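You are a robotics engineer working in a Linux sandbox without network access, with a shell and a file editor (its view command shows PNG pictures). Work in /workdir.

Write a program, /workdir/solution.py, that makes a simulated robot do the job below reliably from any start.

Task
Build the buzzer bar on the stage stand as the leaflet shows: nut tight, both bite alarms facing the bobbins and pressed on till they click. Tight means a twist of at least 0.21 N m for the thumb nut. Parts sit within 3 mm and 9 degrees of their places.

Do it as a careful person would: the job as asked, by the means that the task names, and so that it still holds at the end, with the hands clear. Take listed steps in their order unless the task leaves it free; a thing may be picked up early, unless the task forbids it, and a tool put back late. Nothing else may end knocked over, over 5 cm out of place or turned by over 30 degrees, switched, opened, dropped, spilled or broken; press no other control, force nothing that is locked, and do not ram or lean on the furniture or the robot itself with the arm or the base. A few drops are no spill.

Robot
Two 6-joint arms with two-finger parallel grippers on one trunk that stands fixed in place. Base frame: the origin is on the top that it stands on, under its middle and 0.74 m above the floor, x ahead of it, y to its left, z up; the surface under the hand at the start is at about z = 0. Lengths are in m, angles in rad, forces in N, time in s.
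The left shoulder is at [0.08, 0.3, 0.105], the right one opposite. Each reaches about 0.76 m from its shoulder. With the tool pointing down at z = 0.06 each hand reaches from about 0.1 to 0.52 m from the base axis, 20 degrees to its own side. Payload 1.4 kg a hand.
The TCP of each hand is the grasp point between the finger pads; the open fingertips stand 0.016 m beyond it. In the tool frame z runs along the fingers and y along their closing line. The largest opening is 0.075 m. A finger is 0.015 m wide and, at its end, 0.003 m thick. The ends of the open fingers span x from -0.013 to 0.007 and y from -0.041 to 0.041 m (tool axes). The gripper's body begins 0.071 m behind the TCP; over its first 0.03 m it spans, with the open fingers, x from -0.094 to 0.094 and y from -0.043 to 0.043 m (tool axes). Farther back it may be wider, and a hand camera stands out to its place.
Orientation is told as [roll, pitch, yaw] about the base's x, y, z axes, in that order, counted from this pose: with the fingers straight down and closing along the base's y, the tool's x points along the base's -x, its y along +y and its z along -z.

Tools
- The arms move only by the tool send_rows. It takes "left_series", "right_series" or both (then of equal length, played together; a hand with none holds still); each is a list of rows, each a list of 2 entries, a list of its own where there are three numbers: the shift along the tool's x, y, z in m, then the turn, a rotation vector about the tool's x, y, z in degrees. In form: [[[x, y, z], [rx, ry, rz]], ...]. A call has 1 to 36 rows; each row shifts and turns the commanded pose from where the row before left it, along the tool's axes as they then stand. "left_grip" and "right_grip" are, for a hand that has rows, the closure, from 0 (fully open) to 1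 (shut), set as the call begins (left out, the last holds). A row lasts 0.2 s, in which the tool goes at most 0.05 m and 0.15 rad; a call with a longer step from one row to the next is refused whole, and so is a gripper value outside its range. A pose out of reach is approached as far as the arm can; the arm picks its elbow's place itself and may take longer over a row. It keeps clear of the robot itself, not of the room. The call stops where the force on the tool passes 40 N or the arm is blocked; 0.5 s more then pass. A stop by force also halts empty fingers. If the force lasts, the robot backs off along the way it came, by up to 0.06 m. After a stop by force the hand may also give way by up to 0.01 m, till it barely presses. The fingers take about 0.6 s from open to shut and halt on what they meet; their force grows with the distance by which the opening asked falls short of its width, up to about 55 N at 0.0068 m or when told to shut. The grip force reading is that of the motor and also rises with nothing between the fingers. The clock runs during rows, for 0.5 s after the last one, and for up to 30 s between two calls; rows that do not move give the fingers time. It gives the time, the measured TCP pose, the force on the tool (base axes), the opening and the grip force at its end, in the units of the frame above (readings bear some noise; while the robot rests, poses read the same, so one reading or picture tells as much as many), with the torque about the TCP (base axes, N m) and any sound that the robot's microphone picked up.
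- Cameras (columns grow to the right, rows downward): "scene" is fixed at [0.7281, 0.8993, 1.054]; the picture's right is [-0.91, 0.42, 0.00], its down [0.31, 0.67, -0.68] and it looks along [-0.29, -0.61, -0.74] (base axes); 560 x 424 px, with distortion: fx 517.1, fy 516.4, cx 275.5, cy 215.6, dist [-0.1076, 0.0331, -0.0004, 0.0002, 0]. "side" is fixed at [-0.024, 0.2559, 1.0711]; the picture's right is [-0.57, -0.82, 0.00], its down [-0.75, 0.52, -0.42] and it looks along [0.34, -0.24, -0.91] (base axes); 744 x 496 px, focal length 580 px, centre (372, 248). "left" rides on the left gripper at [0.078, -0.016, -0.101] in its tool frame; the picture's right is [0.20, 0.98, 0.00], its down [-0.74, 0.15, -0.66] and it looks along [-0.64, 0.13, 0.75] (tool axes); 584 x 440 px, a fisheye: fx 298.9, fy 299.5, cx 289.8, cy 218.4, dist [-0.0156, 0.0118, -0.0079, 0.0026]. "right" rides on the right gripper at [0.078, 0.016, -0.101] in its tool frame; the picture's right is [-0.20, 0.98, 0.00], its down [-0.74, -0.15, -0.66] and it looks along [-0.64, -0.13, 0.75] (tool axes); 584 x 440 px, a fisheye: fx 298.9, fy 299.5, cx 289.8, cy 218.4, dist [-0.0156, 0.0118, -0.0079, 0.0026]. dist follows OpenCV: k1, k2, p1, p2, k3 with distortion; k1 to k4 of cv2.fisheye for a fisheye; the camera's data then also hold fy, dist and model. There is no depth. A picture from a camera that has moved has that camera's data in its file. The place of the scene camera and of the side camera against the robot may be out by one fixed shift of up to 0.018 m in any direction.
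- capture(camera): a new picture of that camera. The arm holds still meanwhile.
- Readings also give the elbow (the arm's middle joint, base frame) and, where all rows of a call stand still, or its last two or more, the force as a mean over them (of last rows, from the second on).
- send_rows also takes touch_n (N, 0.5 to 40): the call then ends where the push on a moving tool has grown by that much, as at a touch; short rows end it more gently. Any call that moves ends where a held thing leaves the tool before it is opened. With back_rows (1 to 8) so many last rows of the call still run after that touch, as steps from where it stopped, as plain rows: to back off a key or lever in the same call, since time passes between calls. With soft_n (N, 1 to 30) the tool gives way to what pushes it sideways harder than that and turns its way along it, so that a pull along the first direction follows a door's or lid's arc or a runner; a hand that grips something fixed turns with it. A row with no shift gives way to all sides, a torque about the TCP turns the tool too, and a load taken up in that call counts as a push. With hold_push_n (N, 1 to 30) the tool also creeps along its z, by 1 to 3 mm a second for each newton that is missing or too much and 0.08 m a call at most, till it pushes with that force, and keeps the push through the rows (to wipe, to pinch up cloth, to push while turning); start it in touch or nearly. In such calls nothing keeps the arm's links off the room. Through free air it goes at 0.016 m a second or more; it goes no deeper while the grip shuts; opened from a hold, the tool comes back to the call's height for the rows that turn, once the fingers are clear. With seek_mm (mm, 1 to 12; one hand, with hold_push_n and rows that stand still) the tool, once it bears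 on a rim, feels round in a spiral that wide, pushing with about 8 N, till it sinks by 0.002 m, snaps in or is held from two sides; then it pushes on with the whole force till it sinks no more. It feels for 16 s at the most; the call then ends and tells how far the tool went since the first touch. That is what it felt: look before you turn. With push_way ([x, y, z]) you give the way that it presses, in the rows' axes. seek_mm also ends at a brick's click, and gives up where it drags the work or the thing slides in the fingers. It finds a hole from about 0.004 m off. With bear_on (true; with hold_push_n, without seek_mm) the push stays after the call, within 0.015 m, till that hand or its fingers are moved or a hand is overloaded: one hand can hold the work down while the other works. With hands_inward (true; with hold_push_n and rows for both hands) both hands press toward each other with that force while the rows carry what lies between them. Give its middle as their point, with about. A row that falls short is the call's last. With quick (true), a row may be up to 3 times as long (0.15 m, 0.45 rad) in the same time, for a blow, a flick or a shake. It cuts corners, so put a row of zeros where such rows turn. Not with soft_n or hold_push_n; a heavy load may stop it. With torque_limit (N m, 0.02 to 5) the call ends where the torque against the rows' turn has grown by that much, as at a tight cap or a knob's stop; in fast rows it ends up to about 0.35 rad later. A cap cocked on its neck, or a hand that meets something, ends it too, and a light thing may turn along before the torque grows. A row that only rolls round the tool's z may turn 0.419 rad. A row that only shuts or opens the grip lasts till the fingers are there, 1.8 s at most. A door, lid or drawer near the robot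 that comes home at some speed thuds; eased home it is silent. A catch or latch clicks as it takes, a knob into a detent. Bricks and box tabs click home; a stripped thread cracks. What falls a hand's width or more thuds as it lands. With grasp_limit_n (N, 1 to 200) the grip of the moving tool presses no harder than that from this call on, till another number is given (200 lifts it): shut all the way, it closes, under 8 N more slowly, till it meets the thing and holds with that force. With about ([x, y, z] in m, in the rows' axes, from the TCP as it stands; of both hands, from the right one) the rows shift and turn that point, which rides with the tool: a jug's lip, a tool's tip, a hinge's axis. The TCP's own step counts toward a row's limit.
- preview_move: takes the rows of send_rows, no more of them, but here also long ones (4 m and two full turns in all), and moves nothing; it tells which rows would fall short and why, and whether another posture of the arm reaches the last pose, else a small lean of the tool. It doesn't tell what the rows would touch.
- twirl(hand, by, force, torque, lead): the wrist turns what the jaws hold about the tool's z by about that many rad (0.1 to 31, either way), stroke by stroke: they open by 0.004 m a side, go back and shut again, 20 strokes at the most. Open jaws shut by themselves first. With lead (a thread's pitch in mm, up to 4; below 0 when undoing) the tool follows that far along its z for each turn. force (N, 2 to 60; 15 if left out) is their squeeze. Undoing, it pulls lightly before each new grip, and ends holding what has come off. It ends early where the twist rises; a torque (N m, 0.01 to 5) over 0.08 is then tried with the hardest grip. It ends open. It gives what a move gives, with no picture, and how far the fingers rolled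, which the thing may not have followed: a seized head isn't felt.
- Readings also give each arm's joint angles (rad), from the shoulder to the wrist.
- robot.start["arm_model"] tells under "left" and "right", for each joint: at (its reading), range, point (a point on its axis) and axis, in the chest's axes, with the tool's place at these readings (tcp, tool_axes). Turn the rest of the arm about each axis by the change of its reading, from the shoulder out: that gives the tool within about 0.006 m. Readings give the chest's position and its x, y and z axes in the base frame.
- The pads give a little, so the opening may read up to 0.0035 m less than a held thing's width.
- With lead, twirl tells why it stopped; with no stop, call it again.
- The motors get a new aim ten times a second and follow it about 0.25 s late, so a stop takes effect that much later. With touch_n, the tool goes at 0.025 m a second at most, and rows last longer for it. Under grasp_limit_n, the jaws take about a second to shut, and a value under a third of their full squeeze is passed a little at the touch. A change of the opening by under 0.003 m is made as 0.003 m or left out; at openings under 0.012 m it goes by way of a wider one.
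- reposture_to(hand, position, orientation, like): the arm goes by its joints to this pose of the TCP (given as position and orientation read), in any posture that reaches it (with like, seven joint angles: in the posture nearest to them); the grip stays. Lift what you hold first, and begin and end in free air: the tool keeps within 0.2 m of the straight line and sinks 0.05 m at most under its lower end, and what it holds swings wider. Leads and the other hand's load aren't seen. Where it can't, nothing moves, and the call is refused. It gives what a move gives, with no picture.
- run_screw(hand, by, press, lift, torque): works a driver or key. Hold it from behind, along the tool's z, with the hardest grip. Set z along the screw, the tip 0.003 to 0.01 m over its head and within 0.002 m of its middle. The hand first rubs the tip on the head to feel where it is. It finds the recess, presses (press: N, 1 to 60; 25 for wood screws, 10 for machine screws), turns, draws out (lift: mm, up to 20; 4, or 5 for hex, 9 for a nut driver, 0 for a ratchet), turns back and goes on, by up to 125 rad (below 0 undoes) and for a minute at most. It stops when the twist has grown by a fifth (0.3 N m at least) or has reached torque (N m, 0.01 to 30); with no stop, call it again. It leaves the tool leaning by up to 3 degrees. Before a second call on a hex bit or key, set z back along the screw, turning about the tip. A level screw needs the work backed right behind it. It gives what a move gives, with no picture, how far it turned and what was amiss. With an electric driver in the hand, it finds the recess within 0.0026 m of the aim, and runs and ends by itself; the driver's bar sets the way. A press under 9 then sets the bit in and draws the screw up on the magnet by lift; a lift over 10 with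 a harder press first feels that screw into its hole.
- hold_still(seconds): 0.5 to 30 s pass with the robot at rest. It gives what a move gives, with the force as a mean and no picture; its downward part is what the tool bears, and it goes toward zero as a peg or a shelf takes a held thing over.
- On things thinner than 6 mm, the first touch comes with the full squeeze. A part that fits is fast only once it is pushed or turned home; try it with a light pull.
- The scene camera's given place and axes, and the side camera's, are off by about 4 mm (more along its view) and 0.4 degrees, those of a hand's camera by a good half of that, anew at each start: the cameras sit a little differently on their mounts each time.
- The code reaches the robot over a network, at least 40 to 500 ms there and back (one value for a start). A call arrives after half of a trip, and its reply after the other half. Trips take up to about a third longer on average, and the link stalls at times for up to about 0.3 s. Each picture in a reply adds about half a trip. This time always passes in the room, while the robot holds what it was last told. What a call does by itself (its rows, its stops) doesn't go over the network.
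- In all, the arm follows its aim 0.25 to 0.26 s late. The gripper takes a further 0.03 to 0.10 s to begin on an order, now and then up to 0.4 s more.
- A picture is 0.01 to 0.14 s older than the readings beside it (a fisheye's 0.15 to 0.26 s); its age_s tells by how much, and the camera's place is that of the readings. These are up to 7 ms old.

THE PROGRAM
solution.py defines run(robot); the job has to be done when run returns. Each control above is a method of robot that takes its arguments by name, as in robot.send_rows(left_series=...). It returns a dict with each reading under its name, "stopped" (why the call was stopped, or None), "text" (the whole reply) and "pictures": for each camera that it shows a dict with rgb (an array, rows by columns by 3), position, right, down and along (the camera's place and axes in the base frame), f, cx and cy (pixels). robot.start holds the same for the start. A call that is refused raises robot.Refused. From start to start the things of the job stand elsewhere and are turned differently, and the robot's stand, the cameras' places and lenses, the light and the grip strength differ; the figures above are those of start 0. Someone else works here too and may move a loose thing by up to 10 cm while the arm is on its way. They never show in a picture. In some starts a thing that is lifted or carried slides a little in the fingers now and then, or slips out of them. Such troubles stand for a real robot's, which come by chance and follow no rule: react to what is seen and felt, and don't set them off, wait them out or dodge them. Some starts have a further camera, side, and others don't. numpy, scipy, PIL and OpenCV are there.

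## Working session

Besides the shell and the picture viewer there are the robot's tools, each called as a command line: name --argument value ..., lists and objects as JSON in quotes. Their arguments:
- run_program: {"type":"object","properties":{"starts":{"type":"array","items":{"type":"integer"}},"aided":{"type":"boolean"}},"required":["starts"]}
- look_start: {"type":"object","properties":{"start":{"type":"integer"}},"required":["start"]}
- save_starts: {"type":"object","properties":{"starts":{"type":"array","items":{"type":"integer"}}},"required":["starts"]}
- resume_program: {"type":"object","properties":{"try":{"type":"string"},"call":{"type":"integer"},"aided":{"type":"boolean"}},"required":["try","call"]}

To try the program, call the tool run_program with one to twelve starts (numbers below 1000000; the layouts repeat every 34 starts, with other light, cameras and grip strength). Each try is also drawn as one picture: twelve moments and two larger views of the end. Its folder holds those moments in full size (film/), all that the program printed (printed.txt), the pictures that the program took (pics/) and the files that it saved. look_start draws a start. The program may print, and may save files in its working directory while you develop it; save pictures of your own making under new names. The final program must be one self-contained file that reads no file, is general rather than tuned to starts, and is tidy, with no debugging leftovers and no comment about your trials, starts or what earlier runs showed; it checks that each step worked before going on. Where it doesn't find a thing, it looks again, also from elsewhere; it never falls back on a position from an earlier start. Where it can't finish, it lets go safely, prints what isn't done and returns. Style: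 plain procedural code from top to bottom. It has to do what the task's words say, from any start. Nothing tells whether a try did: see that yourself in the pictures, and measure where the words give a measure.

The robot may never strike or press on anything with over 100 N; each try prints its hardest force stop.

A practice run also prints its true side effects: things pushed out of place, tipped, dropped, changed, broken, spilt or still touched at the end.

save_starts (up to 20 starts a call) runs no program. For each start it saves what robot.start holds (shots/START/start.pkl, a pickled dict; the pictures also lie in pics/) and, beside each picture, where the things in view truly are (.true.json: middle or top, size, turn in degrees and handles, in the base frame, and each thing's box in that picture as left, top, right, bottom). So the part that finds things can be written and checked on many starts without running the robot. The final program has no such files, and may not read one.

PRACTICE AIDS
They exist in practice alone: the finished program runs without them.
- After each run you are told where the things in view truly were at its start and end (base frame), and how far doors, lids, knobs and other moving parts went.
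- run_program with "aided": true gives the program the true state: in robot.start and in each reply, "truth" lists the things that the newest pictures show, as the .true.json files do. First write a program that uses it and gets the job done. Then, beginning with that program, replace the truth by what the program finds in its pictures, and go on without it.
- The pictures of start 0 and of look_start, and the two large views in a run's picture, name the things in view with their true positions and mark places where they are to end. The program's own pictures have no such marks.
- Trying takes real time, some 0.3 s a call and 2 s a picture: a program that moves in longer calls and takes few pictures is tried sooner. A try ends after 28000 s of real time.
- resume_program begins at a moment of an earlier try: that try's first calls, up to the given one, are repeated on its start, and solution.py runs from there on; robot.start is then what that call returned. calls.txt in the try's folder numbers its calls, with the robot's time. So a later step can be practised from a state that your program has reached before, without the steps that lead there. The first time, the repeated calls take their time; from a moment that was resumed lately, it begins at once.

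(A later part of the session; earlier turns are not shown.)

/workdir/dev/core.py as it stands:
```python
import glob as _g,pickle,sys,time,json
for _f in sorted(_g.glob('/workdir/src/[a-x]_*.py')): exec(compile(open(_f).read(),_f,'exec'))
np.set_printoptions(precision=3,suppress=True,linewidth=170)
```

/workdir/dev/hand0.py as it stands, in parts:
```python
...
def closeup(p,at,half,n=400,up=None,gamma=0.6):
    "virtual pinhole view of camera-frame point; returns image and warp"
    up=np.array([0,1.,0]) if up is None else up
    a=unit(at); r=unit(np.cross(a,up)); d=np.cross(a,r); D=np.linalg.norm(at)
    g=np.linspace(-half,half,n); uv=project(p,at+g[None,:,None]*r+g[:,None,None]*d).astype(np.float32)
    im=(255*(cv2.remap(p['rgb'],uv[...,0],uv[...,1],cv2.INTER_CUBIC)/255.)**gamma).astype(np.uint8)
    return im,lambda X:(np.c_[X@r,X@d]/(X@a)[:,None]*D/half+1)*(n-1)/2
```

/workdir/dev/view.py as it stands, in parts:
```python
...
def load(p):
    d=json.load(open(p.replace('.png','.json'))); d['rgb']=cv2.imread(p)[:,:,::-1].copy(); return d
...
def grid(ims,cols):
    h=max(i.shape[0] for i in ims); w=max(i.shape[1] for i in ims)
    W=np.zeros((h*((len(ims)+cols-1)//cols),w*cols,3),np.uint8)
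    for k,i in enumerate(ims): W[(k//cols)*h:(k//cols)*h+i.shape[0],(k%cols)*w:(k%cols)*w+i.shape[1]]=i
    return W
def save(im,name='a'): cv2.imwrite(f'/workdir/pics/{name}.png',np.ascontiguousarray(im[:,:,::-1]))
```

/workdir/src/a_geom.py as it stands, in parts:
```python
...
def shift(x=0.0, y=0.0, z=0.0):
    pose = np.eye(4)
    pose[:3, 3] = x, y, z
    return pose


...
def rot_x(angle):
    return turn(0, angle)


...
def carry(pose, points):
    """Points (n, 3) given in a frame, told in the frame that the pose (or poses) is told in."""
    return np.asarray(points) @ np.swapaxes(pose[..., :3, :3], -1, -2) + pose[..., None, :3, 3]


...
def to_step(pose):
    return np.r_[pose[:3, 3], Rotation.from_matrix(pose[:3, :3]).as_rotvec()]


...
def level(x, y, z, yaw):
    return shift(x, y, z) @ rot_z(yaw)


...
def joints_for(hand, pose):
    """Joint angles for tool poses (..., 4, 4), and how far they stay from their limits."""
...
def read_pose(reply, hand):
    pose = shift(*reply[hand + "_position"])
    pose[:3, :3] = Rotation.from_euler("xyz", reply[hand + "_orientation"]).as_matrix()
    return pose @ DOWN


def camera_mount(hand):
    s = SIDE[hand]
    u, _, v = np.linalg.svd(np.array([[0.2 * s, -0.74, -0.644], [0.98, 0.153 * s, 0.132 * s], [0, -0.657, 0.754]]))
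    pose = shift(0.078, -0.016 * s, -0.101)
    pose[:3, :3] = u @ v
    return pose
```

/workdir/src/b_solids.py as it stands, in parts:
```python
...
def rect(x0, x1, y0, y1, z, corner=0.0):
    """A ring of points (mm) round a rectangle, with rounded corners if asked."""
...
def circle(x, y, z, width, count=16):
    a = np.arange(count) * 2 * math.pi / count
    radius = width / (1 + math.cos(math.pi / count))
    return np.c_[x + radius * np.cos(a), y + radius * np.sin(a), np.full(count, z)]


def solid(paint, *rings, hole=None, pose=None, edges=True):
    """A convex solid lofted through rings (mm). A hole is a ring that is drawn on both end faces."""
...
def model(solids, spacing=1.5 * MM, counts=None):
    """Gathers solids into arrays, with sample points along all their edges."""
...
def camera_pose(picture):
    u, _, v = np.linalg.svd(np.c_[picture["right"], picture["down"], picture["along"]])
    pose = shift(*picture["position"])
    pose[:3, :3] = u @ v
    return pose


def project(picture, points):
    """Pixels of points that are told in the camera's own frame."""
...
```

```bash
cd /workdir; cat dev/explore.py dev/ba.py dev/err2.py dev/fit1.py dev/view.py; cat solution.py
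```

```text
import sys,pickle,time; sys.path.insert(0,'/workdir/src')
from a_geom import *
np.set_printoptions(precision=4,suppress=True,linewidth=170)
def tool_pts():
    P=[]
    for sy in(-1,1):
        for z,x0,x1,y in[(0.016,-0.013,0.007,0.042),(-0.02,-0.03,0.01,0.05),(-0.05,-0.06,0.01,0.06),(-0.075,-0.09,0.01,0.06),(-0.13,-0.09,0.01,0.05),(-0.2,-0.09,0.0,0.05)]:
            for x in(x0,x1): P.append([x,sy*y,z])
    for dx in(-1,1):
        for dy in(-1,1):
            for dz in(-1,1): P.append([0.08+0.018*dx,0.033*dy,-0.105+0.02*dz])
    P+=[[0.04,0,-0.11],[-0.04,0,-0.071]]
    return np.array(P)
TP=tool_pts()
def clear(M,obs):
    P=carry(M,TP); d=P[...,2].min(-1)
    for x,y,r,hh in obs:
        d=np.minimum(d,np.maximum(np.hypot(P[...,0]-x,P[...,1]-y)-r,P[...,2]-hh).min(-1))
    return d
def obstacles(truth):
    o=[(0,0,0.06,1)]
    for t in truth:
        if t['name']=='leaflet':
            a=np.radians(t['yaw'])
            for u in np.linspace(-0.17,0.17,6): o+=[(t['centre'][0]+u*np.cos(a),t['centre'][1]+u*np.sin(a),r,z) for r,z in((0.1,0.09),(0.075,0.18),(0.05,0.27))]
        elif t['name']=='buzzer bar':
            a=np.radians(t['yaw'])
            for u in np.linspace(-0.085,0.085,5): o.append((t['centre'][0]+u*np.cos(a),t['centre'][1]+u*np.sin(a),0.035,0.044))
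        else: o.append((*t['centre'][:2],max(t['size'][:2])/2+0.01 if 'alarm' not in t['name'] else 0.045,t['foot_top_z'][1]))
    return o
def view_pose(h,P,d,az,pitch,off=0.25,side=0):
    M=rot_z(az)@rot_y(-pitch)@DOWN; C=M@camera_mount(h)
    ray=C[:3,:3]@np.array([np.sin(side),-np.sin(off)*np.cos(side),np.cos(off)*np.cos(side)])
    M[:3,3]=np.array(P)-ray*d-C[:3,3]; return M
def best_view(h,P,az,pitch,obs,d0=0.1,m=0.015):
    for d in np.arange(d0,0.26,0.01):
        for off in(0.15,0.3,0.42):
            M=view_pose(h,P,d,az,pitch,off)
            if clear(M,obs)>m and joints_for(h,M)[1]>0.04: return M
class Bot:
    def __init__(s,robot,obs=()):
        s.r=robot; s.last=robot.start; s.log=[]; s.obs=list(obs); s.rng=np.random.default_rng(0)
        s.cmd={h:read_pose(robot.start,h) for h in HANDS}
    def pose(s,h): return read_pose(s.last,h)
    def send(s,h,poses,grip=None,still=1,**kw):
        rows=[];A=s.cmd[h]
        for B in poses:
            st=to_step(inv(A)@B); n=max(1,int(np.ceil(max(np.linalg.norm(st[:3])/0.048,np.linalg.norm(st[3:])/0.145))))
            for i in range(n):
                C=blend(A,B,1/(n-i)); st=to_step(inv(A)@C); rows.append([st[:3].tolist(),np.degrees(st[3:]).tolist()]); A=C
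        rows+=[[[0,0,0],[0,0,0]]]*still
        for i in range(0,len(rows),36):
            a={h+'_series':rows[i:i+36]}
            if grip is not None: a[h+'_grip']=grip
            s.last=s.r.send_rows(**a,**kw)
            odd=[k for k in s.last if 'reach' in k]
            if s.last['stopped'] or odd:
                print('STOPPED',s.last['stopped'],odd); s.cmd[h]=s.pose(h); return s.last
        s.cmd[h]=A; return s.last
    def free(s,h,a,b,m):
        n=int(np.abs(a-b).max()/0.03)+2
        return clear(tool_at(h,np.linspace(a,b,n)),s.obs).min()>m
    def go(s,h,M,**kw):
        a=joints_for(h,s.cmd[h])[0]; b=joints_for(h,M)[0]
        m=min(0.012,clear(s.cmd[h],s.obs)-0.002,clear(M,s.obs)-0.002)
        way=[a,b]
        if not s.free(h,a,b,m):
            for k in range(3000):
                up=s.rng.uniform(0.02,0.03+k*0.002 if k<100 else 0.2,2)
                mid=[np.clip(joints_for(h,shift(*s.rng.normal(0,min(0.05,k*0.001),2),u)@X)[0],JOINT_LOW+0.05,JOINT_HIGH-0.05) for u,X in zip(up,(s.cmd[h],M))]
                way=[a,*mid,b]
                if all(s.free(h,x,y,m) for x,y in zip(way,way[1:])): break
            else: print('no path'); return False
        poses=[]
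        for x,y in zip(way,way[1:]):
            for n in range(1,80):
                P=tool_at(h,np.linspace(x,y,n+1)); S=np.array([to_step(inv(P[i])@P[i+1]) for i in range(n)])
                if np.linalg.norm(S[:,:3],axis=1).max()<0.047 and np.linalg.norm(S[:,3:],axis=1).max()<0.143: break
            poses+=list(P[1:])
        s.send(h,poses,**kw); return True
    def shot(s,h,tag,P=None):
        r=s.r.capture(camera=h)
        s.log.append(dict(tag=tag,h=h,P=P,pic=r['pictures'][h],read={k:v for k,v in s.last.items() if k not in('text','pictures','truth','arm_model')},truth=r.get('truth'),cmd={k:v.copy() for k,v in s.cmd.items()}))
    def save(s): pickle.dump(s.log,open('log.pkl','wb'))
from fit1 import *
import copy
def skew(v): return np.array([[0,-v[2],v[1]],[v[2],0,-v[0]],[-v[1],v[0],0]])
def cam_H(X):  # camera local step -> step of object pose X in camera frame
    H=np.zeros((6,6)); H[:3,:3]=-np.eye(3); H[:3,3:]=skew(X[:3,3]); H[3:,3:]=-np.eye(3); return H
def obj_H(X):
    H=np.zeros((6,6)); H[:3,:3]=H[3:,3:]=X[:3,:3]; return H
def others_of(th,t,C): return [(o['shape'],inv(C)@o['pose']) for o in th if o is not t]
def locate(v,C,th,rng,P=None):
    P=np.diag([0.012]*3+[0.06]*3)**2 if P is None else P
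    def size(t):
        X=carry(inv(C)@t['pose'],t['shape']['at'][::20]); uv=project(v['picture'],X)
        ok=sample(v['free'],uv)>np.linalg.norm(X,axis=1)
        return 0 if ok.mean()<0.3 else ok.mean()*np.ptp(uv,axis=0).max()*{'bar':1,'stand':1.5,'ears':1,'alarm':1,'arm':0.4,'peg':0.3}.get(t['kind'],0.8)
    used=[]
    for t in sorted(th,key=size,reverse=True):
        if size(t)==0: continue
        X=inv(C)@t['pose'];H=cam_H(X);S=H@P@H.T+np.diag(([0.0015]*3+[0.03]*3) if t['kind']=='alarm' else ([0.0007]*3+[0.01]*3))**2
        root=root_of(S); f=fit_model(v,t['shape'],X,others_of(th,t,C),root,rng)
        if not f or f['share']<0.5: continue
        G=P@H.T@np.linalg.inv(root).T
        C=C@from_step(G@f['step']); P=P-G@(np.eye(6)-np.linalg.inv(np.eye(6)+f['facts']/4))@G.T; used.append((t['kind'],round(float(f['share']),2)))
    return C,P,used
if __name__=='__main__':
    L=pickle.load(open('/workdir/runs/005_start18/log.pkl','rb'))
    par=copy.deepcopy(PAR)
    th=truth_things(L[0]['truth'],par)+[dict(name='stand',kind='stand',shape=model(build('stand',par['stand'])),pose=level(0.370,0,0,-90*DEG))]
    hm=hand_model(0.075); rng=np.random.default_rng(0)
    views=[];Cs=[]
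    for i,l in enumerate(L):
        p=l['pic'];C=camera_pose(p); v=make_view(p,C,[(hm,C@inv(camera_mount(l['h'])))])
        C2,P,used=locate(v,C,th,rng); v['blurred']={k:b for k,b in v['blurred'].items() if k<0.8}
        views.append(v);Cs.append(C2)
    names=[(k,n) for k in par for n in par[k]]; nP=len(names); nC=6*len(L); nO=6*len(th); N=nC+nO+nP
    P0=[t['pose'].copy() for t in th]
    for it in range(9):
        A=np.zeros((N,N));B=np.zeros(N); sh=[]
        D={}
        for k in par:
            m=model(build(k,par[k])); D[k]=np.stack([(model(build(k,{**par[k],n:par[k][n]+0.01}),counts=m['counts'])['at']-m['at'])/0.01 for n in par[k]],-1)
        for t in th:
            S=build(t['kind'],par[t['kind']])
            for s in S:
                if 'blue' in t['name'] and s['paint']==PAINT['red']: s['paint']=PAINT['blue']
            t['shape']=model(S)
        width=[1.5,1.3,1.2,1,1,.8,.8,.8,.8][it]
        for i,(v,C) in enumerate(zip(views,Cs)):
            tot=np.zeros(2)
            for j,t in enumerate(th):
                X=inv(C)@t['pose']
                if X[2,3]<0.03 or np.linalg.norm(X[:3,3])>0.42: continue
                mk=outline(v,t['shape'],X,others_of(th,t,C),400)
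                if len(mk['at'])<8: continue
                pl,st,sl,seen=find_edges(v,mk,X,6); r,sure=match_edges(pl,st,np.zeros(len(pl)),width)
                w=mk['weight']*seen*np.minimum(mk['span'],10); tot+=[w@sure,w.sum()]; w=w*sure/10/0.6**2
                J=np.c_[sl@cam_H(X),sl@obj_H(X),np.einsum('ni,nik->nk',sl[:,:3]@X[:3,:3],D[t['kind']][mk['index']])]
                ix=np.r_[6*i:6*i+6,nC+6*j:nC+6*j+6,[nC+nO+names.index((t['kind'],n)) for n in par[t['kind']]]]
                A[np.ix_(ix,ix)]+=J.T@(J*w[:,None]);B[ix]+=J.T@(w*r)
            sh.append(tot[0]/max(tot[1],1))
            A[6*i:6*i+6,6*i:6*i+6]+=np.diag(1/np.array([0.01]*3+[0.05]*3)**2)
        for j,t in enumerate(th):
            sd=np.array({'alarm':[1,1,1,30,30,30],'stand':[.2,.2,.001,.01,.01,1],'bar':[.5,.5,.001,.01,.01,5]}.get(t['kind'],[.3,.3,.001,.01,.01,5]))*1e-3
            ix=np.arange(nC+6*j,nC+6*j+6);A[ix,ix]+=1/sd**2;B[ix]-=to_step(inv(P0[j])@t['pose'])/sd**2
        for n,(k,nm) in enumerate(names): A[nC+nO+n,nC+nO+n]+=1/1.5**2;B[nC+nO+n]-=(par[k][nm]-PAR[k][nm])/1.5**2
        d=np.linalg.solve(A,B)*(1.3 if 0<it<7 else 1)
        Cs=[C@from_step(d[6*i:6*i+6]) for i,C in enumerate(Cs)]
        for j,t in enumerate(th): t['pose']=t['pose']@from_step(d[nC+6*j:nC+6*j+6])
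        for n,(k,nm) in enumerate(names): par[k][nm]+=d[nC+nO+n]
        print(it,np.mean(sh).round(3),[i for i,s in enumerate(sh) if s<0.6])
    for k in par: print(k,' '.join(f'{n}={x:.1f}' for n,x in par[k].items()))
    print(th[-1]['pose'][:3,3],yaw_of(th[-1]['pose'])/DEG)
    pickle.dump((par,[(t['name'],t['kind'],t['pose']) for t in th],Cs,sh),open('/workdir/dev/ba.pkl','wb'))
from core import *
par,T,Cs,sh=pickle.load(open('/workdir/dev/ba.pkl','rb'))
L=pickle.load(open('/workdir/runs/005_start18/log.pkl','rb'))
np.set_printoptions(precision=2)
def twist_cols(F,p):  # world twist at point p for each local dof of frame F
    R=F[:3,:3]; return np.vstack([np.c_[R,np.cross(R.T,p-F[:3,3]).T],np.c_[np.zeros((3,3)),R]])
def grav(h,q):
    F=joint_frames(h,q); ax=[f[:3,a] for f,a in zip(F,(2,1,1,1,0,2))]
    ms=[(1,carry(F[1],[[0,0,.13]])[0],1.2),(2,carry(F[2],[[-.05,0,.12]])[0],1.0),(3,carry(F[3],[[-.04,0,.05]])[0],.45),(4,carry(F[4],[[0,0,0]])[0],.4),(5,carry(F[5],[[0,0,.07]])[0],.7)]
    return np.array([sum(np.cross(p-F[j][:3,3],[0,0,-9.81*m])@ax[j] for k,p,m in ms if k>=j) for j in range(6)])
for h in HANDS:
    rows=[];Y=[];prev=None
    for l,C in zip(L,Cs):
        if l['h']!=h: continue
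        Cr=camera_pose(l['pic']);K=camera_mount(h);Mr=Cr@inv(K);Mt=C@inv(K);q=joints_for(h,Mr)[0];F=joint_frames(h,q);p=Mr[:3,3]
        rot=to_step(Mt@inv(Mr))[3:]
        J=np.array([twist_cols(F[j],p)[:,3+a] for j,a in enumerate((2,1,1,1,0,2))]).T
        d=np.zeros(6) if prev is None else np.sign(q-prev)*(abs(q-prev)>0.03); prev=q
        rows.append(dict(off=J,tool=twist_cols(F[6],p),base=twist_cols(shift(*arm_base(h)),p),gain=J*q,grav=J*grav(h,q),gsign=J*np.tanh(grav(h,q)/0.1),back=J*d,
           link=np.hstack([twist_cols(F[j],p) for j in range(6)]),sin=np.hstack([J*np.sin(q),J*np.cos(q)])))
        Y.append(np.r_[Mt[:3,3]-p,rot])
    W=np.array([1000]*3+[200]*3)
    for keys in(['off'],['off','tool'],['off','tool','base'],['off','tool','gain'],['off','tool','grav'],['off','tool','base','grav'],['off','tool','base','gain'],['off','tool','base','back'],['off','tool','base','link'],['off','tool','base','grav','back'],['off','tool','base','grav','back','gain','link','gsign']):
        A=np.vstack([np.hstack([r[k] for k in keys])*W[:,None] for r in rows]);y=np.concatenate([v*W for v in Y])
        x=np.linalg.solve(A.T@A+np.eye(A.shape[1])*200,A.T@y);res=(y-A@x).reshape(-1,6)/W
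        print(h,keys,'rms mm',res[:,:3].std(0)*1e3,'deg',res[:,3:].std(0)/DEG)
        if keys==['off','tool','base','grav','back']:
            for i,k in enumerate(keys): print('   ',k,x[6*i:6*i+6]*(np.array([1e3]*3+[1/DEG]*3) if k in('tool','base') else 1/DEG))
from hand0 import *
from shapes import *
import view as V
def truth_things(truth,par):
    out=[]
    for t in truth:
        if t['name'] not in KIND: continue
        k=KIND[t['name']]; S=build(k,par[k])
        if 'blue' in t['name']:
            for s in S:
                if s['paint']==PAINT['red']: s['paint']=PAINT['blue']
        m=model(S); mid=(m['points'].min(0)+m['points'].max(0))/2
        P=shift(*t['centre'])@rot_z(t['yaw']*DEG)@rot_x(t['tilt']*DEG)@shift(*-mid)
        if k!='alarm': P[2,3]=0
        out.append(dict(name=t['name'],kind=k,shape=m,pose=P))
    return out
if __name__=='__main__':
    L=pickle.load(open('/workdir/runs/005_start18/log.pkl','rb'))
    th=truth_things(L[0]['truth'],PAR)+[dict(name='stand',kind='stand',shape=model(build('stand',PAR['stand'])),pose=level(0.362,0,0,-90*DEG))]
    hm=hand_model(0.075); rng=np.random.default_rng(0); ims=[]
    for i in map(int,sys.argv[1:]):
        l=L[i];p=l['pic'];C=camera_pose(p);t0=time.time()
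        v=make_view(p,C,[(hm,C@inv(camera_mount(l['h'])))])
        t=min((t for t in th if t['name']==l['tag']),key=lambda t:np.linalg.norm(t['pose'][:2,3]-l['P'][:2]))
        X=inv(C)@t['pose']; others=[]
        f=fit_model(v,t['shape'],X,others,np.diag([0.01]*3+[0.05]*3),rng)
        print(i,l['tag'],f and (round(f['share'],2),round(f['length']),f['step']*np.array([10]*3+[2.9]*3)),round(time.time()-t0,2))
        m=t['shape'];mid=(m['points'].min(0)+m['points'].max(0))/2
        im,w=closeup(p,carry(f['pose'],[mid])[0],np.ptp(m['points'],axis=0).max()*0.62,380,C[2,:3]); 
        draw(im,p,model(m['solids'],0.0007),f['pose'],[],w); cv2.putText(im,str(i),(5,20),0,0.7,(255,255,0),2); ims.append(im)
    V.save(V.grid(ims,4))
import numpy as np, cv2, json, pickle
def load(p):
    d=json.load(open(p.replace('.png','.json'))); d['rgb']=cv2.imread(p)[:,:,::-1].copy(); return d
def camT(p):
    M=np.eye(4); u,_,v=np.linalg.svd(np.c_[p['right'],p['down'],p['along']]); M[:3,:3]=u@v; M[:3,3]=p['position']; return M
def projc(p,X):
    x,y,z=X[...,0],X[...,1],X[...,2]
    m=p.get('model'); k=p.get('dist'); fy=p.get('fy',p['f'])
    if m=='fisheye':
        r=np.hypot(x,y)+1e-12; t=np.arctan2(r,z); t2=t*t
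        s=t*(1+t2*(k[0]+t2*(k[1]+t2*(k[2]+t2*k[3]))))/r
        a,b=x*s,y*s
    else:
        a,b=x/z,y/z
        if m:
            r2=a*a+b*b; s=1+r2*(k[0]+r2*(k[1]+r2*k[4]))
            a,b=a*s+2*k[2]*a*b+k[3]*(r2+2*a*a), b*s+k[2]*(r2+2*b*b)+2*k[3]*a*b
    return np.stack([p['f']*a+p['cx'],fy*b+p['cy']],-1)
def proj(p,X,C=None):
    C=camT(p) if C is None else C
    return projc(p,(np.asarray(X,float)-C[:3,3])@C[:3,:3])
def look(p,at,half=0.06,n=500,up=(0,0,1),C=None,gamma=1.0):
    C=camT(p) if C is None else C
    at=np.array(at,float); a=at-C[:3,3]; a/=np.linalg.norm(a)
    r=np.cross(a,up); r/=np.linalg.norm(r); d=np.cross(a,r)
    g=np.linspace(-half,half,n); X=at+g[None,:,None]*r+g[:,None,None]*d
    uv=proj(p,X,C).astype(np.float32)
    im=cv2.remap(p['rgb'],uv[...,0],uv[...,1],cv2.INTER_CUBIC)
    return (255*(im/255.)**gamma).astype(np.uint8)
def grid(ims,cols):
    h=max(i.shape[0] for i in ims); w=max(i.shape[1] for i in ims)
    W=np.zeros((h*((len(ims)+cols-1)//cols),w*cols,3),np.uint8)
    for k,i in enumerate(ims): W[(k//cols)*h:(k//cols)*h+i.shape[0],(k%cols)*w:(k%cols)*w+i.shape[1]]=i
    return W
def save(im,name='a'): cv2.imwrite(f'/workdir/pics/{name}.png',np.ascontiguousarray(im[:,:,::-1]))
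import sys,os,time; sys.path.insert(0,'/workdir/dev')
from explore import *
def run(robot):
    truth=robot.start['truth']
    b=Bot(robot,obstacles(truth)+[(0.36,0,0.03,0.1)])
    home=dict(b.cmd)
    for h in HANDS:
        b.go(h,shift(0.3,0.33*SIDE[h],0.14)@rot_z(0.9*SIDE[h])@DOWN,still=2)
        for g in (0,0.35,0.7,1,0):
            b.send(h,[],grip=g,still=5); b.shot(h,'own')
    P=np.array([0.39,-0.06,0.23])
    M=view_pose('left',P,0.27,-0.85,0.95,0.1); print(joints_for('left',M))
    b.go('left',M,still=2)
    for yaw in (-0.9,-0.3,0.3,0.75,1.5,2.3,2.75):
        X=shift(0.34,-0.1,0.3)@rot_z(yaw)@DOWN@shift(*TCP)
        print(joints_for('right',X))
        if joints_for('right',X)[1]>0.0:
            b.go('right',X,still=2); b.shot('left','other')
    b.send('right',[],grip=1,still=5); b.shot('left','other')
    b.save()
```

View /workdir/start0/pics/000_scene.png

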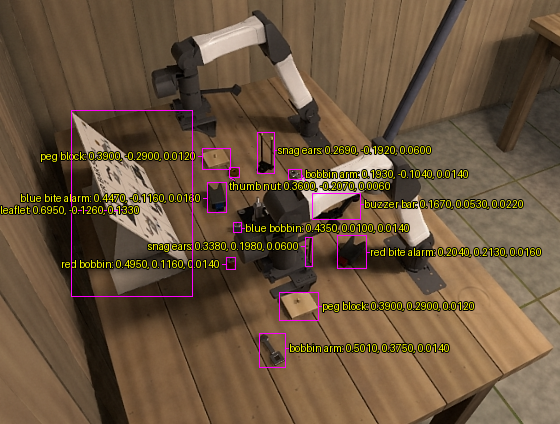

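View /workdir/start0/pics/000_side.png

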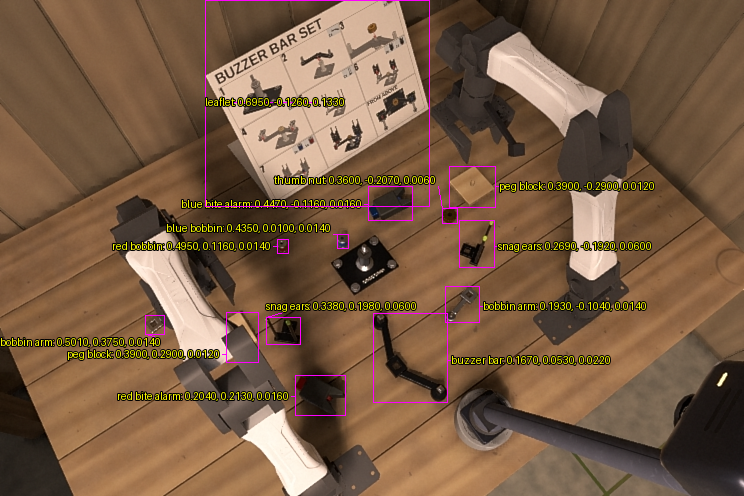

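View /workdir/start0/pics/000_left.png

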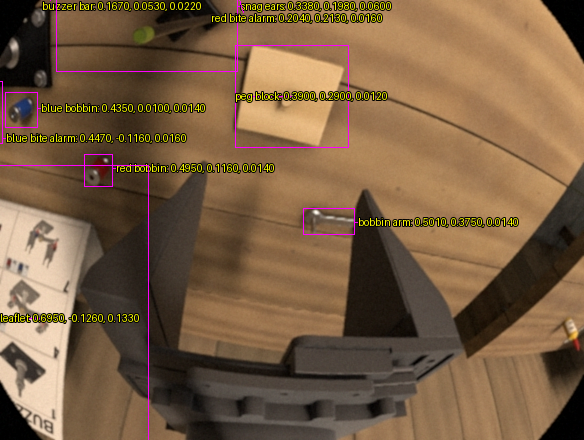

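```bash
cd /workdir/dev; cat > t1.py <<'E'
from core import *
import json
np.set_printoptions(precision=3,suppress=True,linewidth=200)
for s in range(34):
    d=pickle.load(open(f'/workdir/shots/{s}/start.pkl','rb'))
    import glob
    T={}
    for f in glob.glob(f'/workdir/shots/{s}/**/*.true.json',recursive=True):
        j=json.load(open(f)); 
        for t in (j if isinstance(j,list) else j['things']): T[(t['name'],tuple(t['centre']))]=t
    L=[t for t in T.values() if t['name']=='leaflet'][0]
    print(s,np.array(d['left_position']),np.array(d['right_position']),np.array(d['right_orientation']).round(2),'leaf',L['centre'],L['yaw'],len(T),np.array(d['pictures']['scene']['position']).round(2), sorted(set(t['name'] for t in T.values())-set(['leaflet','buzzer bar','bobbin arm','snag ears','red bobbin','blue bobbin','thumb nut','red bite alarm','blue bite alarm','peg block'])))
print({k:v for k,v in d.items() if k not in('pictures','text','arm_model')})
print({k:v for k,v in d['pictures']['left'].items() if k!='rgb'})
E
python t1.py
```

```text
0 [0.398 0.298 0.132] [ 0.399 -0.298  0.131] [ 0. -0. -0.] leaf [0.695, -0.126, 0.133] -88.0 13 [0.73 0.9  1.05] []
1 [0.398 0.298 0.132] [ 0.399 -0.298  0.131] [ 0. -0. -0.] leaf [0.661, -0.079, 0.133] -86.0 13 [ 0.71 -0.27  0.89] []
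2 [0.399 0.298 0.127] [ 0.307 -0.298  0.128] [ 0.  0. -0.] leaf [0.553, -0.088, 0.133] -138.0 13 [-0.46  0.04  0.65] []
3 [0.399 0.298 0.131] [ 0.388 -0.22   0.131] [0. 0. 0.] leaf [0.543, -0.237, 0.133] -136.0 13 [-0.19  0.08  0.85] []
4 [0.399 0.298 0.131] [ 0.399 -0.298  0.131] [ 0. -0.  0.] leaf [0.695, -0.056, 0.133] -94.0 13 [0.17 0.44 0.9 ] []
5 [0.397 0.298 0.133] [ 0.399 -0.298  0.131] [ 0.   -0.01 -0.  ] leaf [0.659, 0.2, 0.133] -92.0 13 [-0.26 -0.34  0.76] []
6 [0.398 0.298 0.133] [ 0.3   -0.242  0.131] [0. 0. 0.] leaf [0.577, -0.11, 0.133] -141.0 13 [-0.36  0.12  0.68] []
7 [0.397 0.298 0.132] [ 0.307 -0.298  0.131] [ 0.  0. -0.] leaf [0.567, -0.175, 0.133] -134.0 13 [-0.38 -0.16  0.78] []
8 [0.398 0.298 0.126] [ 0.399 -0.298  0.13 ] [ 0. -0.  0.] leaf [0.513, -0.105, 0.133] -139.0 13 [-0.27 -0.22  0.78] []
9 [0.399 0.298 0.132] [ 0.3   -0.242  0.131] [0. 0. 0.] leaf [0.508, -0.237, 0.133] -143.0 13 [-0.38 -0.13  0.72] []
10 [0.398 0.298 0.135] [ 0.4   -0.298  0.131] [ 0.   -0.01  0.  ] leaf [0.681, -0.097, 0.133] -137.0 13 [0.96 0.18 0.78] []
11 [0.399 0.298 0.123] [ 0.397 -0.298  0.131] [ 0.  0. -0.] leaf [0.664, 0.133, 0.133] -77.0 13 [-0.23  0.54  0.71] []
12 [0.399 0.298 0.121] [ 0.398 -0.298  0.131] [ 0.  0. -0.] leaf [0.688, 0.012, 0.133] -81.0 13 [-0.09  0.3   0.86] []
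13 [0.399 0.297 0.121] [ 0.398 -0.298  0.131] [ 0.  0. -0.] leaf [0.669, 0.04, 0.133] -91.0 13 [-0.22 -0.49  0.8 ] []
14 [0.398 0.298 0.131] [ 0.3   -0.242  0.131] [0. 0. 0.] leaf [0.562, -0.126, 0.133] -138.0 13 [-0.3  -0.21  0.71] []
15 [0.399 0.298 0.12 ] [ 0.397 -0.298  0.132] [ 0.  0. -0.] leaf [0.641, -0.118, 0.133] -124.0 13 [-0.13 -0.32  0.83] []
16 [0.398 0.298 0.125] [ 0.308 -0.298  0.126] [ 0. -0. -0.] leaf [0.611, -0.175, 0.133] -132.0 13 [-0.36 -0.23  0.69] []
17 [0.399 0.298 0.121] [ 0.389 -0.219  0.131] [ 0. -0.  0.] leaf [0.588, -0.192, 0.133] -133.0 13 [0.89 0.56 0.78] []
18 [0.398 0.299 0.12 ] [ 0.4   -0.298  0.131] [ 0.   -0.01 -0.  ] leaf [0.722, -0.088, 0.133] -90.0 13 [0.71 0.52 0.73] []
19 [0.4   0.298 0.119] [ 0.294 -0.377  0.13 ] [ 0. -0. -0.] leaf [0.533, -0.087, 0.133] -136.0 13 [-0.16 -0.21  1.  ] []
20 [0.4   0.298 0.112] [ 0.389 -0.219  0.13 ] [ 0. -0.  0.] leaf [0.585, -0.19, 0.133] -134.0 13 [0.99 0.16 0.82] []
21 [0.398 0.298 0.133] [ 0.397 -0.298  0.131] [ 0.  0. -0.] leaf [0.699, 0.041, 0.133] -87.0 13 [ 0.73 -0.26  0.9 ] []
22 [0.397 0.298 0.132] [ 0.397 -0.298  0.131] [ 0.  0. -0.] leaf [0.673, -0.075, 0.133] -88.0 13 [-0.49  0.76  0.95] []
23 [0.4   0.298 0.11 ] [ 0.39  -0.219  0.131] [ 0.   -0.01  0.  ] leaf [0.651, -0.11, 0.133] -145.0 13 [0.96 1.11 1.43] []
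24 [0.399 0.298 0.131] [ 0.398 -0.298  0.131] [ 0.  0. -0.] leaf [0.68, -0.107, 0.133] -141.0 13 [ 0.24 -0.5   0.8 ] []
25 [0.399 0.298 0.129] [ 0.389 -0.219  0.131] [ 0. -0.  0.] leaf [0.619, -0.084, 0.133] -130.0 13 [-0.29 -0.22  0.74] []
26 [0.4   0.298 0.113] [ 0.4   -0.298  0.13 ] [ 0.   -0.01 -0.  ] leaf [0.654, 0.052, 0.133] -90.0 13 [-0.18  0.44  0.77] []
27 [0.398 0.298 0.134] [ 0.398 -0.298  0.131] [ 0.  0. -0.] leaf [0.62, -0.061, 0.133] -91.0 13 [-0.13  0.52  0.74] []
28 [0.398 0.298 0.131] [ 0.388 -0.219  0.131] [0. 0. 0.] leaf [0.622, -0.176, 0.133] -137.0 13 [-0.37 -0.1   1.19] []
29 [0.398 0.298 0.131] [ 0.398 -0.298  0.131] [ 0.  0. -0.] leaf [0.696, -0.027, 0.133] -94.0 13 [ 0.68 -0.63  1.12] []
30 [0.398 0.298 0.133] [ 0.399 -0.298  0.131] [ 0. -0.  0.] leaf [0.662, 0.113, 0.133] -91.0 13 [-0.17 -0.52  1.19] []
31 [0.397 0.298 0.131] [ 0.299 -0.242  0.131] [0. 0. 0.] leaf [0.54, -0.199, 0.133] -136.0 13 [-0.41 -0.07  0.81] []
32 [0.187 0.626 0.122] [ 0.299 -0.242  0.131] [0. 0. 0.] leaf [0.528, -0.072, 0.133] -128.0 12 [0.6  0.96 0.78] []
33 [0.398 0.298 0.132] [ 0.398 -0.298  0.131] [ 0. -0.  0.] leaf [0.706, -0.053, 0.133] -95.0 13 [-0.1  -0.5   0.75] []
{'stopped': None, 't': 0.0, 'left_position': [0.3983, 0.2982, 0.1315], 'left_orientation': [-0.002, 0.0, 0.003], 'left_ft_force': [-1.2, -0.4, -0.4], 'left_ft_torque': [-0.01, 0.01, 0.02], 'left_grip_width': 0.075, 'left_finger_force': 0.1, 'left_joint angles': [0.003, 0.436, 0.0, 1.265, 1.44, 1.569, 0.007], 'left_elbow': [0.191, 0.2991, 0.344], 'right_position': [0.3982, -0.2983, 0.1309], 'right_orientation': [0.0, -0.002, 0.0], 'right_ft_force': [-0.1, -0.8, -1.2], 'right_ft_torque': [0.04, 0.02, 0.02], 'right_grip_width': 0.075, 'right_finger_force': 0.0, 'right_joint angles': [0.003, 0.435, 0.0,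 1.271, 1.435, 1.571, 0.005], 'right_elbow': [0.191, -0.2991, 0.345], 'chest position': [0.0001, -0.0001, 0.1051], 'chest axes': [[1.0, 0.0, 0.0], [0.0, 1.0, 0.0], [0.0, 0.0, 1.0]]}
{'position': array([0.321, 0.281, 0.232]), 'right': array([-0.206,  0.979, -0.003]), 'down': array([0.737, 0.157, 0.658]), 'along': array([ 0.644,  0.133, -0.753]), 'f': 298.9, 'cx': 289.8, 'cy': 218.4, 'fy': 299.5, 'dist': array([-0.016,  0.012, -0.008,  0.003]), 'model': 'fisheye', 'age_s': 0.173}
```

```bash
cd /workdir/dev; cat > t2.py <<'E'
from core import *
np.set_printoptions(precision=2,suppress=True,linewidth=200)
L=pickle.load(open('/workdir/runs/005_start18/log.pkl','rb'))
for h in HANDS:
    prev=None
    for l in L[:]:
        if l['h']!=h: continue
        R=read_pose(l['read'],h);C=l['cmd'][h];q=joints_for(h,R)[0];qc=joints_for(h,C)[0]
        Mr=camera_pose(l['pic'])@inv(camera_mount(h))
        if prev is not None and len(sys.argv)>1: print(h,'dq',np.sign(qc-prev).astype(int),'read-cmd mrad',(q-qc)*1e3,'mm',(R-C)[:3,3]*1e3,'cam',to_step(inv(R)@Mr)*1e3)
        prev=qc
E
python t2.py 1 | awk 'NR%3==0'
```

```text
left dq [-1 -1  1 -1  1  1] read-cmd mrad [ 0.37 -4.57  0.47  5.1   0.27 -3.96] mm [-1.02  0.55  0.75] cam [-0.06  0.18  1.1  -0.85  0.62 -3.57]
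left dq [ 1  1 -1  1  1  1] read-cmd mrad [ -1.17   5.44 -12.12   6.68  -1.1   -4.29] mm [ 0.1  -0.76  0.47] cam [-0.09  0.39  1.11 -0.3   0.82 -2.57]
left dq [ 1  1 -1  1  1  1] read-cmd mrad [ 0.14 -0.07 -4.22 -1.56 -3.51  0.63] mm [1.57 0.18 1.14] cam [-0.14  0.47  0.89  0.04 -0.46 -3.64]
left dq [-1 -1  1 -1  1  1] read-cmd mrad [ 0.87 -0.5  -8.33  9.87 -2.56 -3.77] mm [0.19 0.55 2.09] cam [ 0.08  0.11  0.96  0.35  1.35 -3.11]
left dq [ 1 -1  1 -1 -1 -1] read-cmd mrad [ 0.1   6.26 -4.02  2.46  1.36  0.32] mm [ 0.02 -0.42 -0.69] cam [-0.15 -0.13  0.79  0.67  1.16 -2.45]
left dq [ 1  1 -1  1 -1 -1] read-cmd mrad [-1.37  2.1  -4.48  2.35  2.    5.34] mm [ 0.59 -0.54  0.43] cam [-0.38  0.11  0.82 -0.88  0.   -3.84]
left dq [-1  1 -1  1  1  1] read-cmd mrad [ 3.24 -4.54  1.91 -0.24  1.06  8.13] mm [1.15 0.78 1.43] cam [ 0.49  0.44  0.65 -0.24 -1.08 -3.92]
left dq [-1 -1  1 -1  1  1] read-cmd mrad [ 1.21 -1.87 -1.78  2.61 -4.05 -5.93] mm [0.71 0.66 1.15] cam [ 0.15  0.61  1.02 -0.43  0.92 -3.02]
right dq [ 1  1 -1 -1 -1 -1] read-cmd mrad [-0.   -4.97  7.91 -8.01  5.29  1.39] mm [ 0.82 -0.45  0.32] cam [ 0.86 -0.85  0.03  0.23  1.6   0.9 ]
right dq [-1  1 -1  1  1  1] read-cmd mrad [ 1.91 -2.63  4.55 -3.21 -1.57  0.99] mm [-0.62  0.87 -0.18] cam [-0.76 -0.79  0.08  1.75 -0.71  1.99]
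right dq [-1 -1  1 -1  1  1] read-cmd mrad [ 0.13 -3.67  4.01 -0.27 -3.11 -4.55] mm [-1.07  0.02  0.03] cam [ 0.79 -0.55 -0.49  0.41  1.03  1.28]
right dq [ 1 -1  1  1 -1 -1] read-cmd mrad [-1.27  1.17  6.7  -1.09  3.69  0.26] mm [-1.14 -1.47 -2.16] cam [1.2  0.07 0.12 0.18 1.03 2.34]
right dq [ 1  1 -1  1 -1 -1] read-cmd mrad [ -2.56  -6.54  11.5  -11.99   2.94  -0.44] mm [ 0.54 -1.25 -0.83] cam [ 0.96 -0.53  0.29  0.18  1.22  2.06]
right dq [ 1  1 -1  1  1  1] read-cmd mrad [ 1.81 -4.42  8.54 -7.95  2.87  1.58] mm [-0.25  0.15 -0.49] cam [-0.29 -0.58  0.38  1.08 -0.22  1.81]
right dq [-1 -1  1 -1  1  1] read-cmd mrad [ 1.79  2.65  1.89  1.45  1.4  -3.87] mm [-0.96 -0.37 -1.69] cam [ 0.64 -0.72 -0.49  0.32  1.27  1.51]
right dq [-1 -1  1  1  1  1] read-cmd mrad [ 1.49  0.74  0.28 -1.45  1.96  0.69] mm [ 0.31  0.16 -0.32] cam [-1.09 -0.48  0.21  1.49  0.11  0.58]
right dq [-1 -1  1 -1  1  1] read-cmd mrad [ 3.2  -0.45  4.52 -4.08  0.45 -3.72] mm [-0.47  0.85 -0.97] cam [ 0.19 -0.96 -0.05 -0.67  1.37  0.7 ]
right dq [ 1 -1  1  1 -1 -1] read-cmd mrad [  2.27  -1.15  16.74 -14.05   5.85   3.32] mm [-0.34 -0.32 -3.67] cam [ 0.87  0.67 -0.19 -0.6   0.04  1.33]
right dq [-1 -1  1  1 -1 -1] read-cmd mrad [ 3.89 -3.91  9.12 -9.91 10.19  3.98] mm [-0.38 -0.26 -1.21] cam [ 1.07 -0.08 -0.52 -2.12  0.84  0.86]
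```

```bash
cd /workdir/dev; cat > t3.py <<'E'
from core import *
import view as V
ims=[]
for s in (32,9):
    d=pickle.load(open(f'/workdir/shots/{s}/start.pkl','rb'))
    ims+=[d['pictures']['side']['rgb'],d['pictures']['scene']['rgb']]
V.save(V.grid(ims,2))
E
python t3.py; grep -n "view_pose\|best_view\|still" ../runs/005_start18/*.py 2>/dev/null | head; ls ../runs/005_start18; sed -n 1,12p ../runs/005_start18/calls.txt | cut -c1-200
```

```text
17:                    M=best_view(h,P,a0+da,pp,b.obs)
20:                if b.go(h,M,still=2): b.shot(h,name,P)
calls.txt
film
film.png
log.pkl
pics
printed.txt
solution.py
1 4.3 s send_rows
2 4.5 s capture
3 7.7 s send_rows
4 7.9 s capture
5 11.2 s send_rows
6 11.3 s capture
7 15.0 s send_rows
8 15.2 s capture
9 17.8 s send_rows
10 18.0 s capture
11 21.5 s send_rows
12 21.7 s capture
```

View /workdir/pics/a.png

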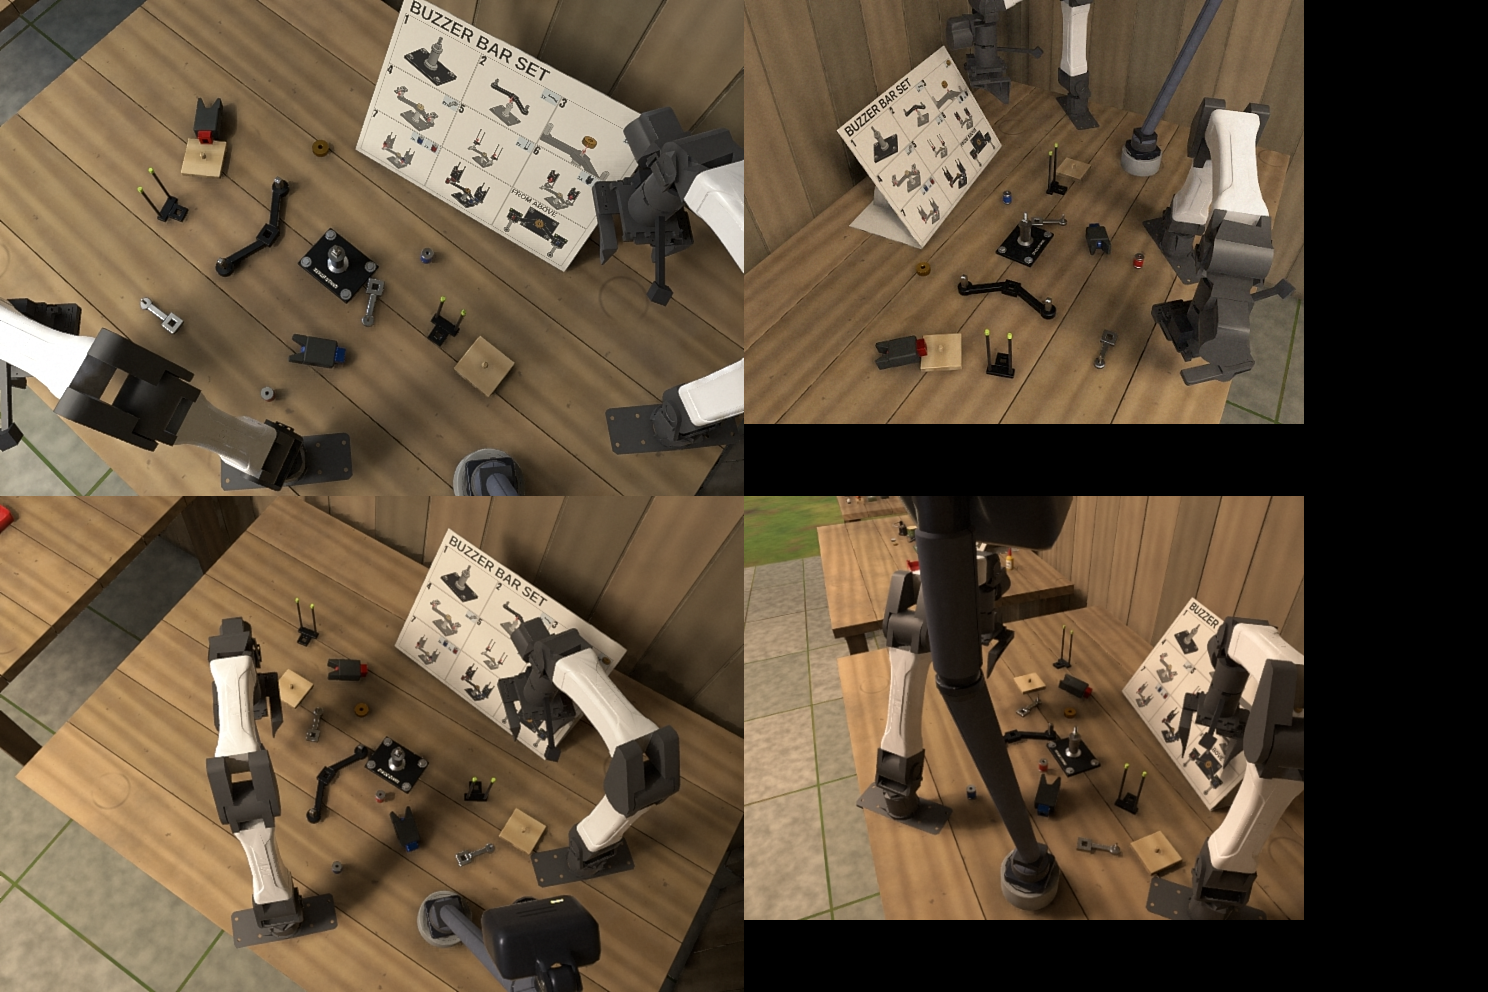

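```bash
cd /workdir/dev; cat > data.py <<'E'
from core import *
import json,glob
import view as V
def start_truth(s):
    T={}
    for f in glob.glob(f'/workdir/shots/{s}/**/*.true.json',recursive=True):
        j=json.load(open(f))
        for t in (j if isinstance(j,list) else j['things']): T[(t['name'],tuple(t['centre']))]=t
    return list(T.values())
def start_of(s): return pickle.load(open(f'/workdir/shots/{s}/start.pkl','rb'))
E
cat > t4.py <<'E'
from data import *
from hand0 import *
ims=[]
for s,c in ((0,'scene'),(32,'scene'),(10,'scene'),(18,'scene'),(0,'side'),(20,'scene'),(29,'scene'),(9,'scene')):
    p=start_of(s)['pictures'][c]; L=[t for t in start_truth(s) if t['name']=='leaflet'][0]
    P=level(*L['centre'][:2],0,L['yaw']*DEG); X=inv(camera_pose(p))@P
    im,w=closeup(p,carry(X,[[0,0,.12]])[0],0.27,380,camera_pose(p)[2,:3],1)
    m=model([solid('paper',rect(-210,210,-96.5,96.5,0),rect(-210,210,-96.5,96.5,265))],0.006)
    for u in w(carry(X,m['at'])): cv2.circle(im,(int(u[0]),int(u[1])),0,(0,255,0),-1)
    ims.append(im)
print(L)
V.save(V.grid(ims,4))
E
python t4.py
```

```text
{'name': 'leaflet', 'centre': [0.508, -0.237, 0.133], 'size': [0.42, 0.193, 0.265], 'yaw': -143.0, 'tilt': 0, 'foot_top_z': [0.0, 0.265], 'box': [-43, 144, 61, 398]}
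```

View /workdir/pics/a.png

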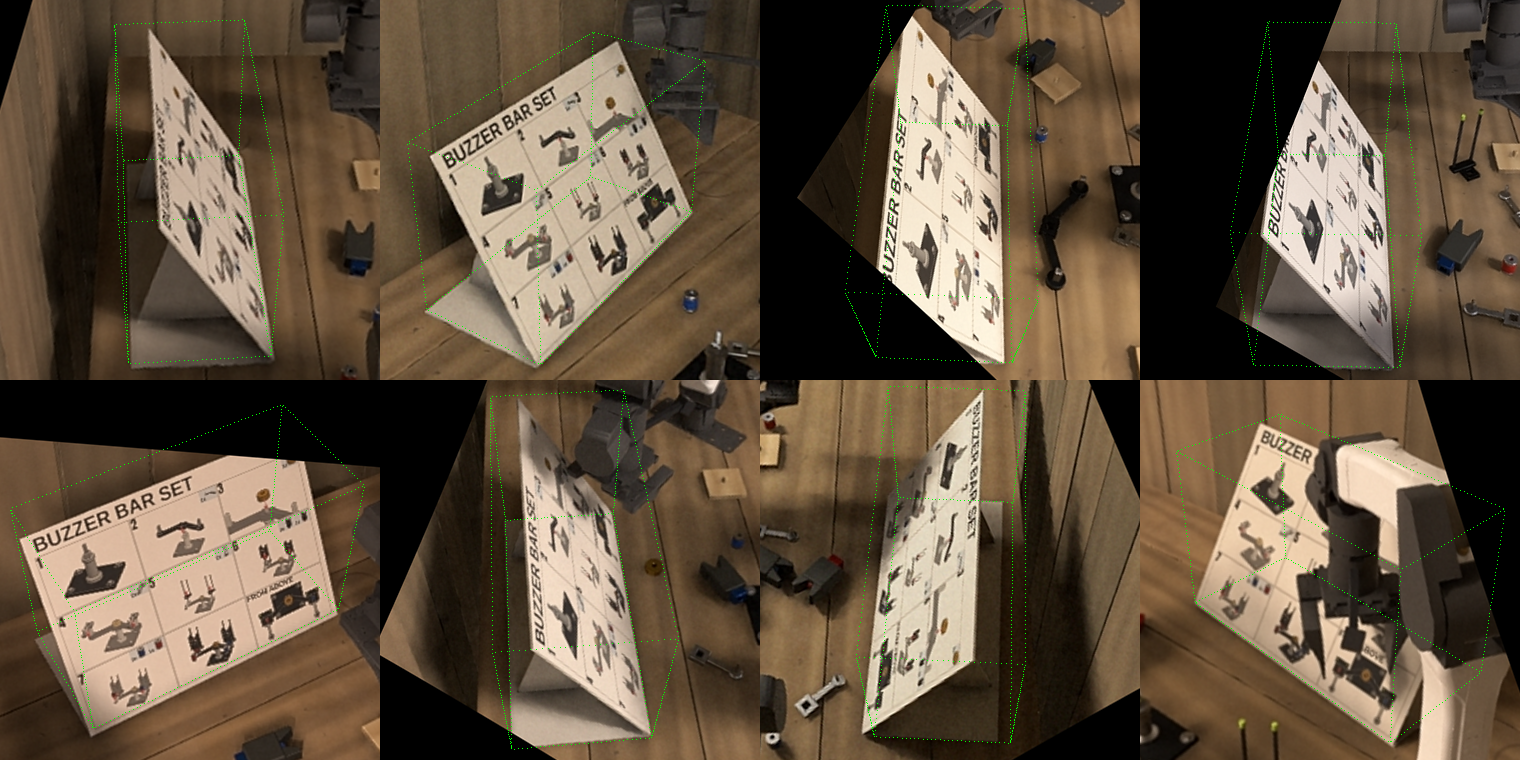

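```bash
cd /workdir/dev; cat > t4.py <<'E'
from data import *
ims=[]
for s in range(34):
    d=start_of(s); L=[t for t in start_truth(s) if t['name']=='leaflet'][0]
    P=level(*L['centre'][:2],0,L['yaw']*DEG)@shift(0,-0.0965,0)@rot_x(-30*DEG)
    u,v=np.meshgrid(np.linspace(-0.23,0.1,300),np.linspace(0.12,-0.02,127))
    X=carry(P,np.stack([u,0*u,v],-1).reshape(-1,3)); best=None
    for c,p in d['pictures'].items():
        uv=project(p,carry(inv(camera_pose(p)),X)).reshape(127,300,2)
        im=cv2.remap(p['rgb'],uv.astype(np.float32),None,cv2.INTER_CUBIC)
        e=im[30:100,20:].astype(float); a=np.abs(np.cross(uv[60,151]-uv[60,150],uv[61,150]-uv[60,150]))*(e.min(2)>110).mean()**3
        if best is None or a>best[0]: best=(a,im)
    im=cv2.cvtColor(best[1],cv2.COLOR_RGB2LAB).astype(float); im[...,1:]=128+2.2*(im[...,1:]-np.median(im[...,1:],(0,1))); im=cv2.cvtColor(im.clip(0,255).astype(np.uint8),cv2.COLOR_LAB2RGB)
    cv2.putText(im,str(s),(2,14),0,0.5,(0,160,0),2); ims.append(im)
V.save(V.grid(ims,5))
E
python t4.py 2>&1 | grep -v -i warn | head
```

```text
  e=im[30:100,20:].astype(float); a=np.abs(np.cross(uv[60,151]-uv[60,150],uv[61,150]-uv[60,150]))*(e.min(2)>110).mean()**3
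```

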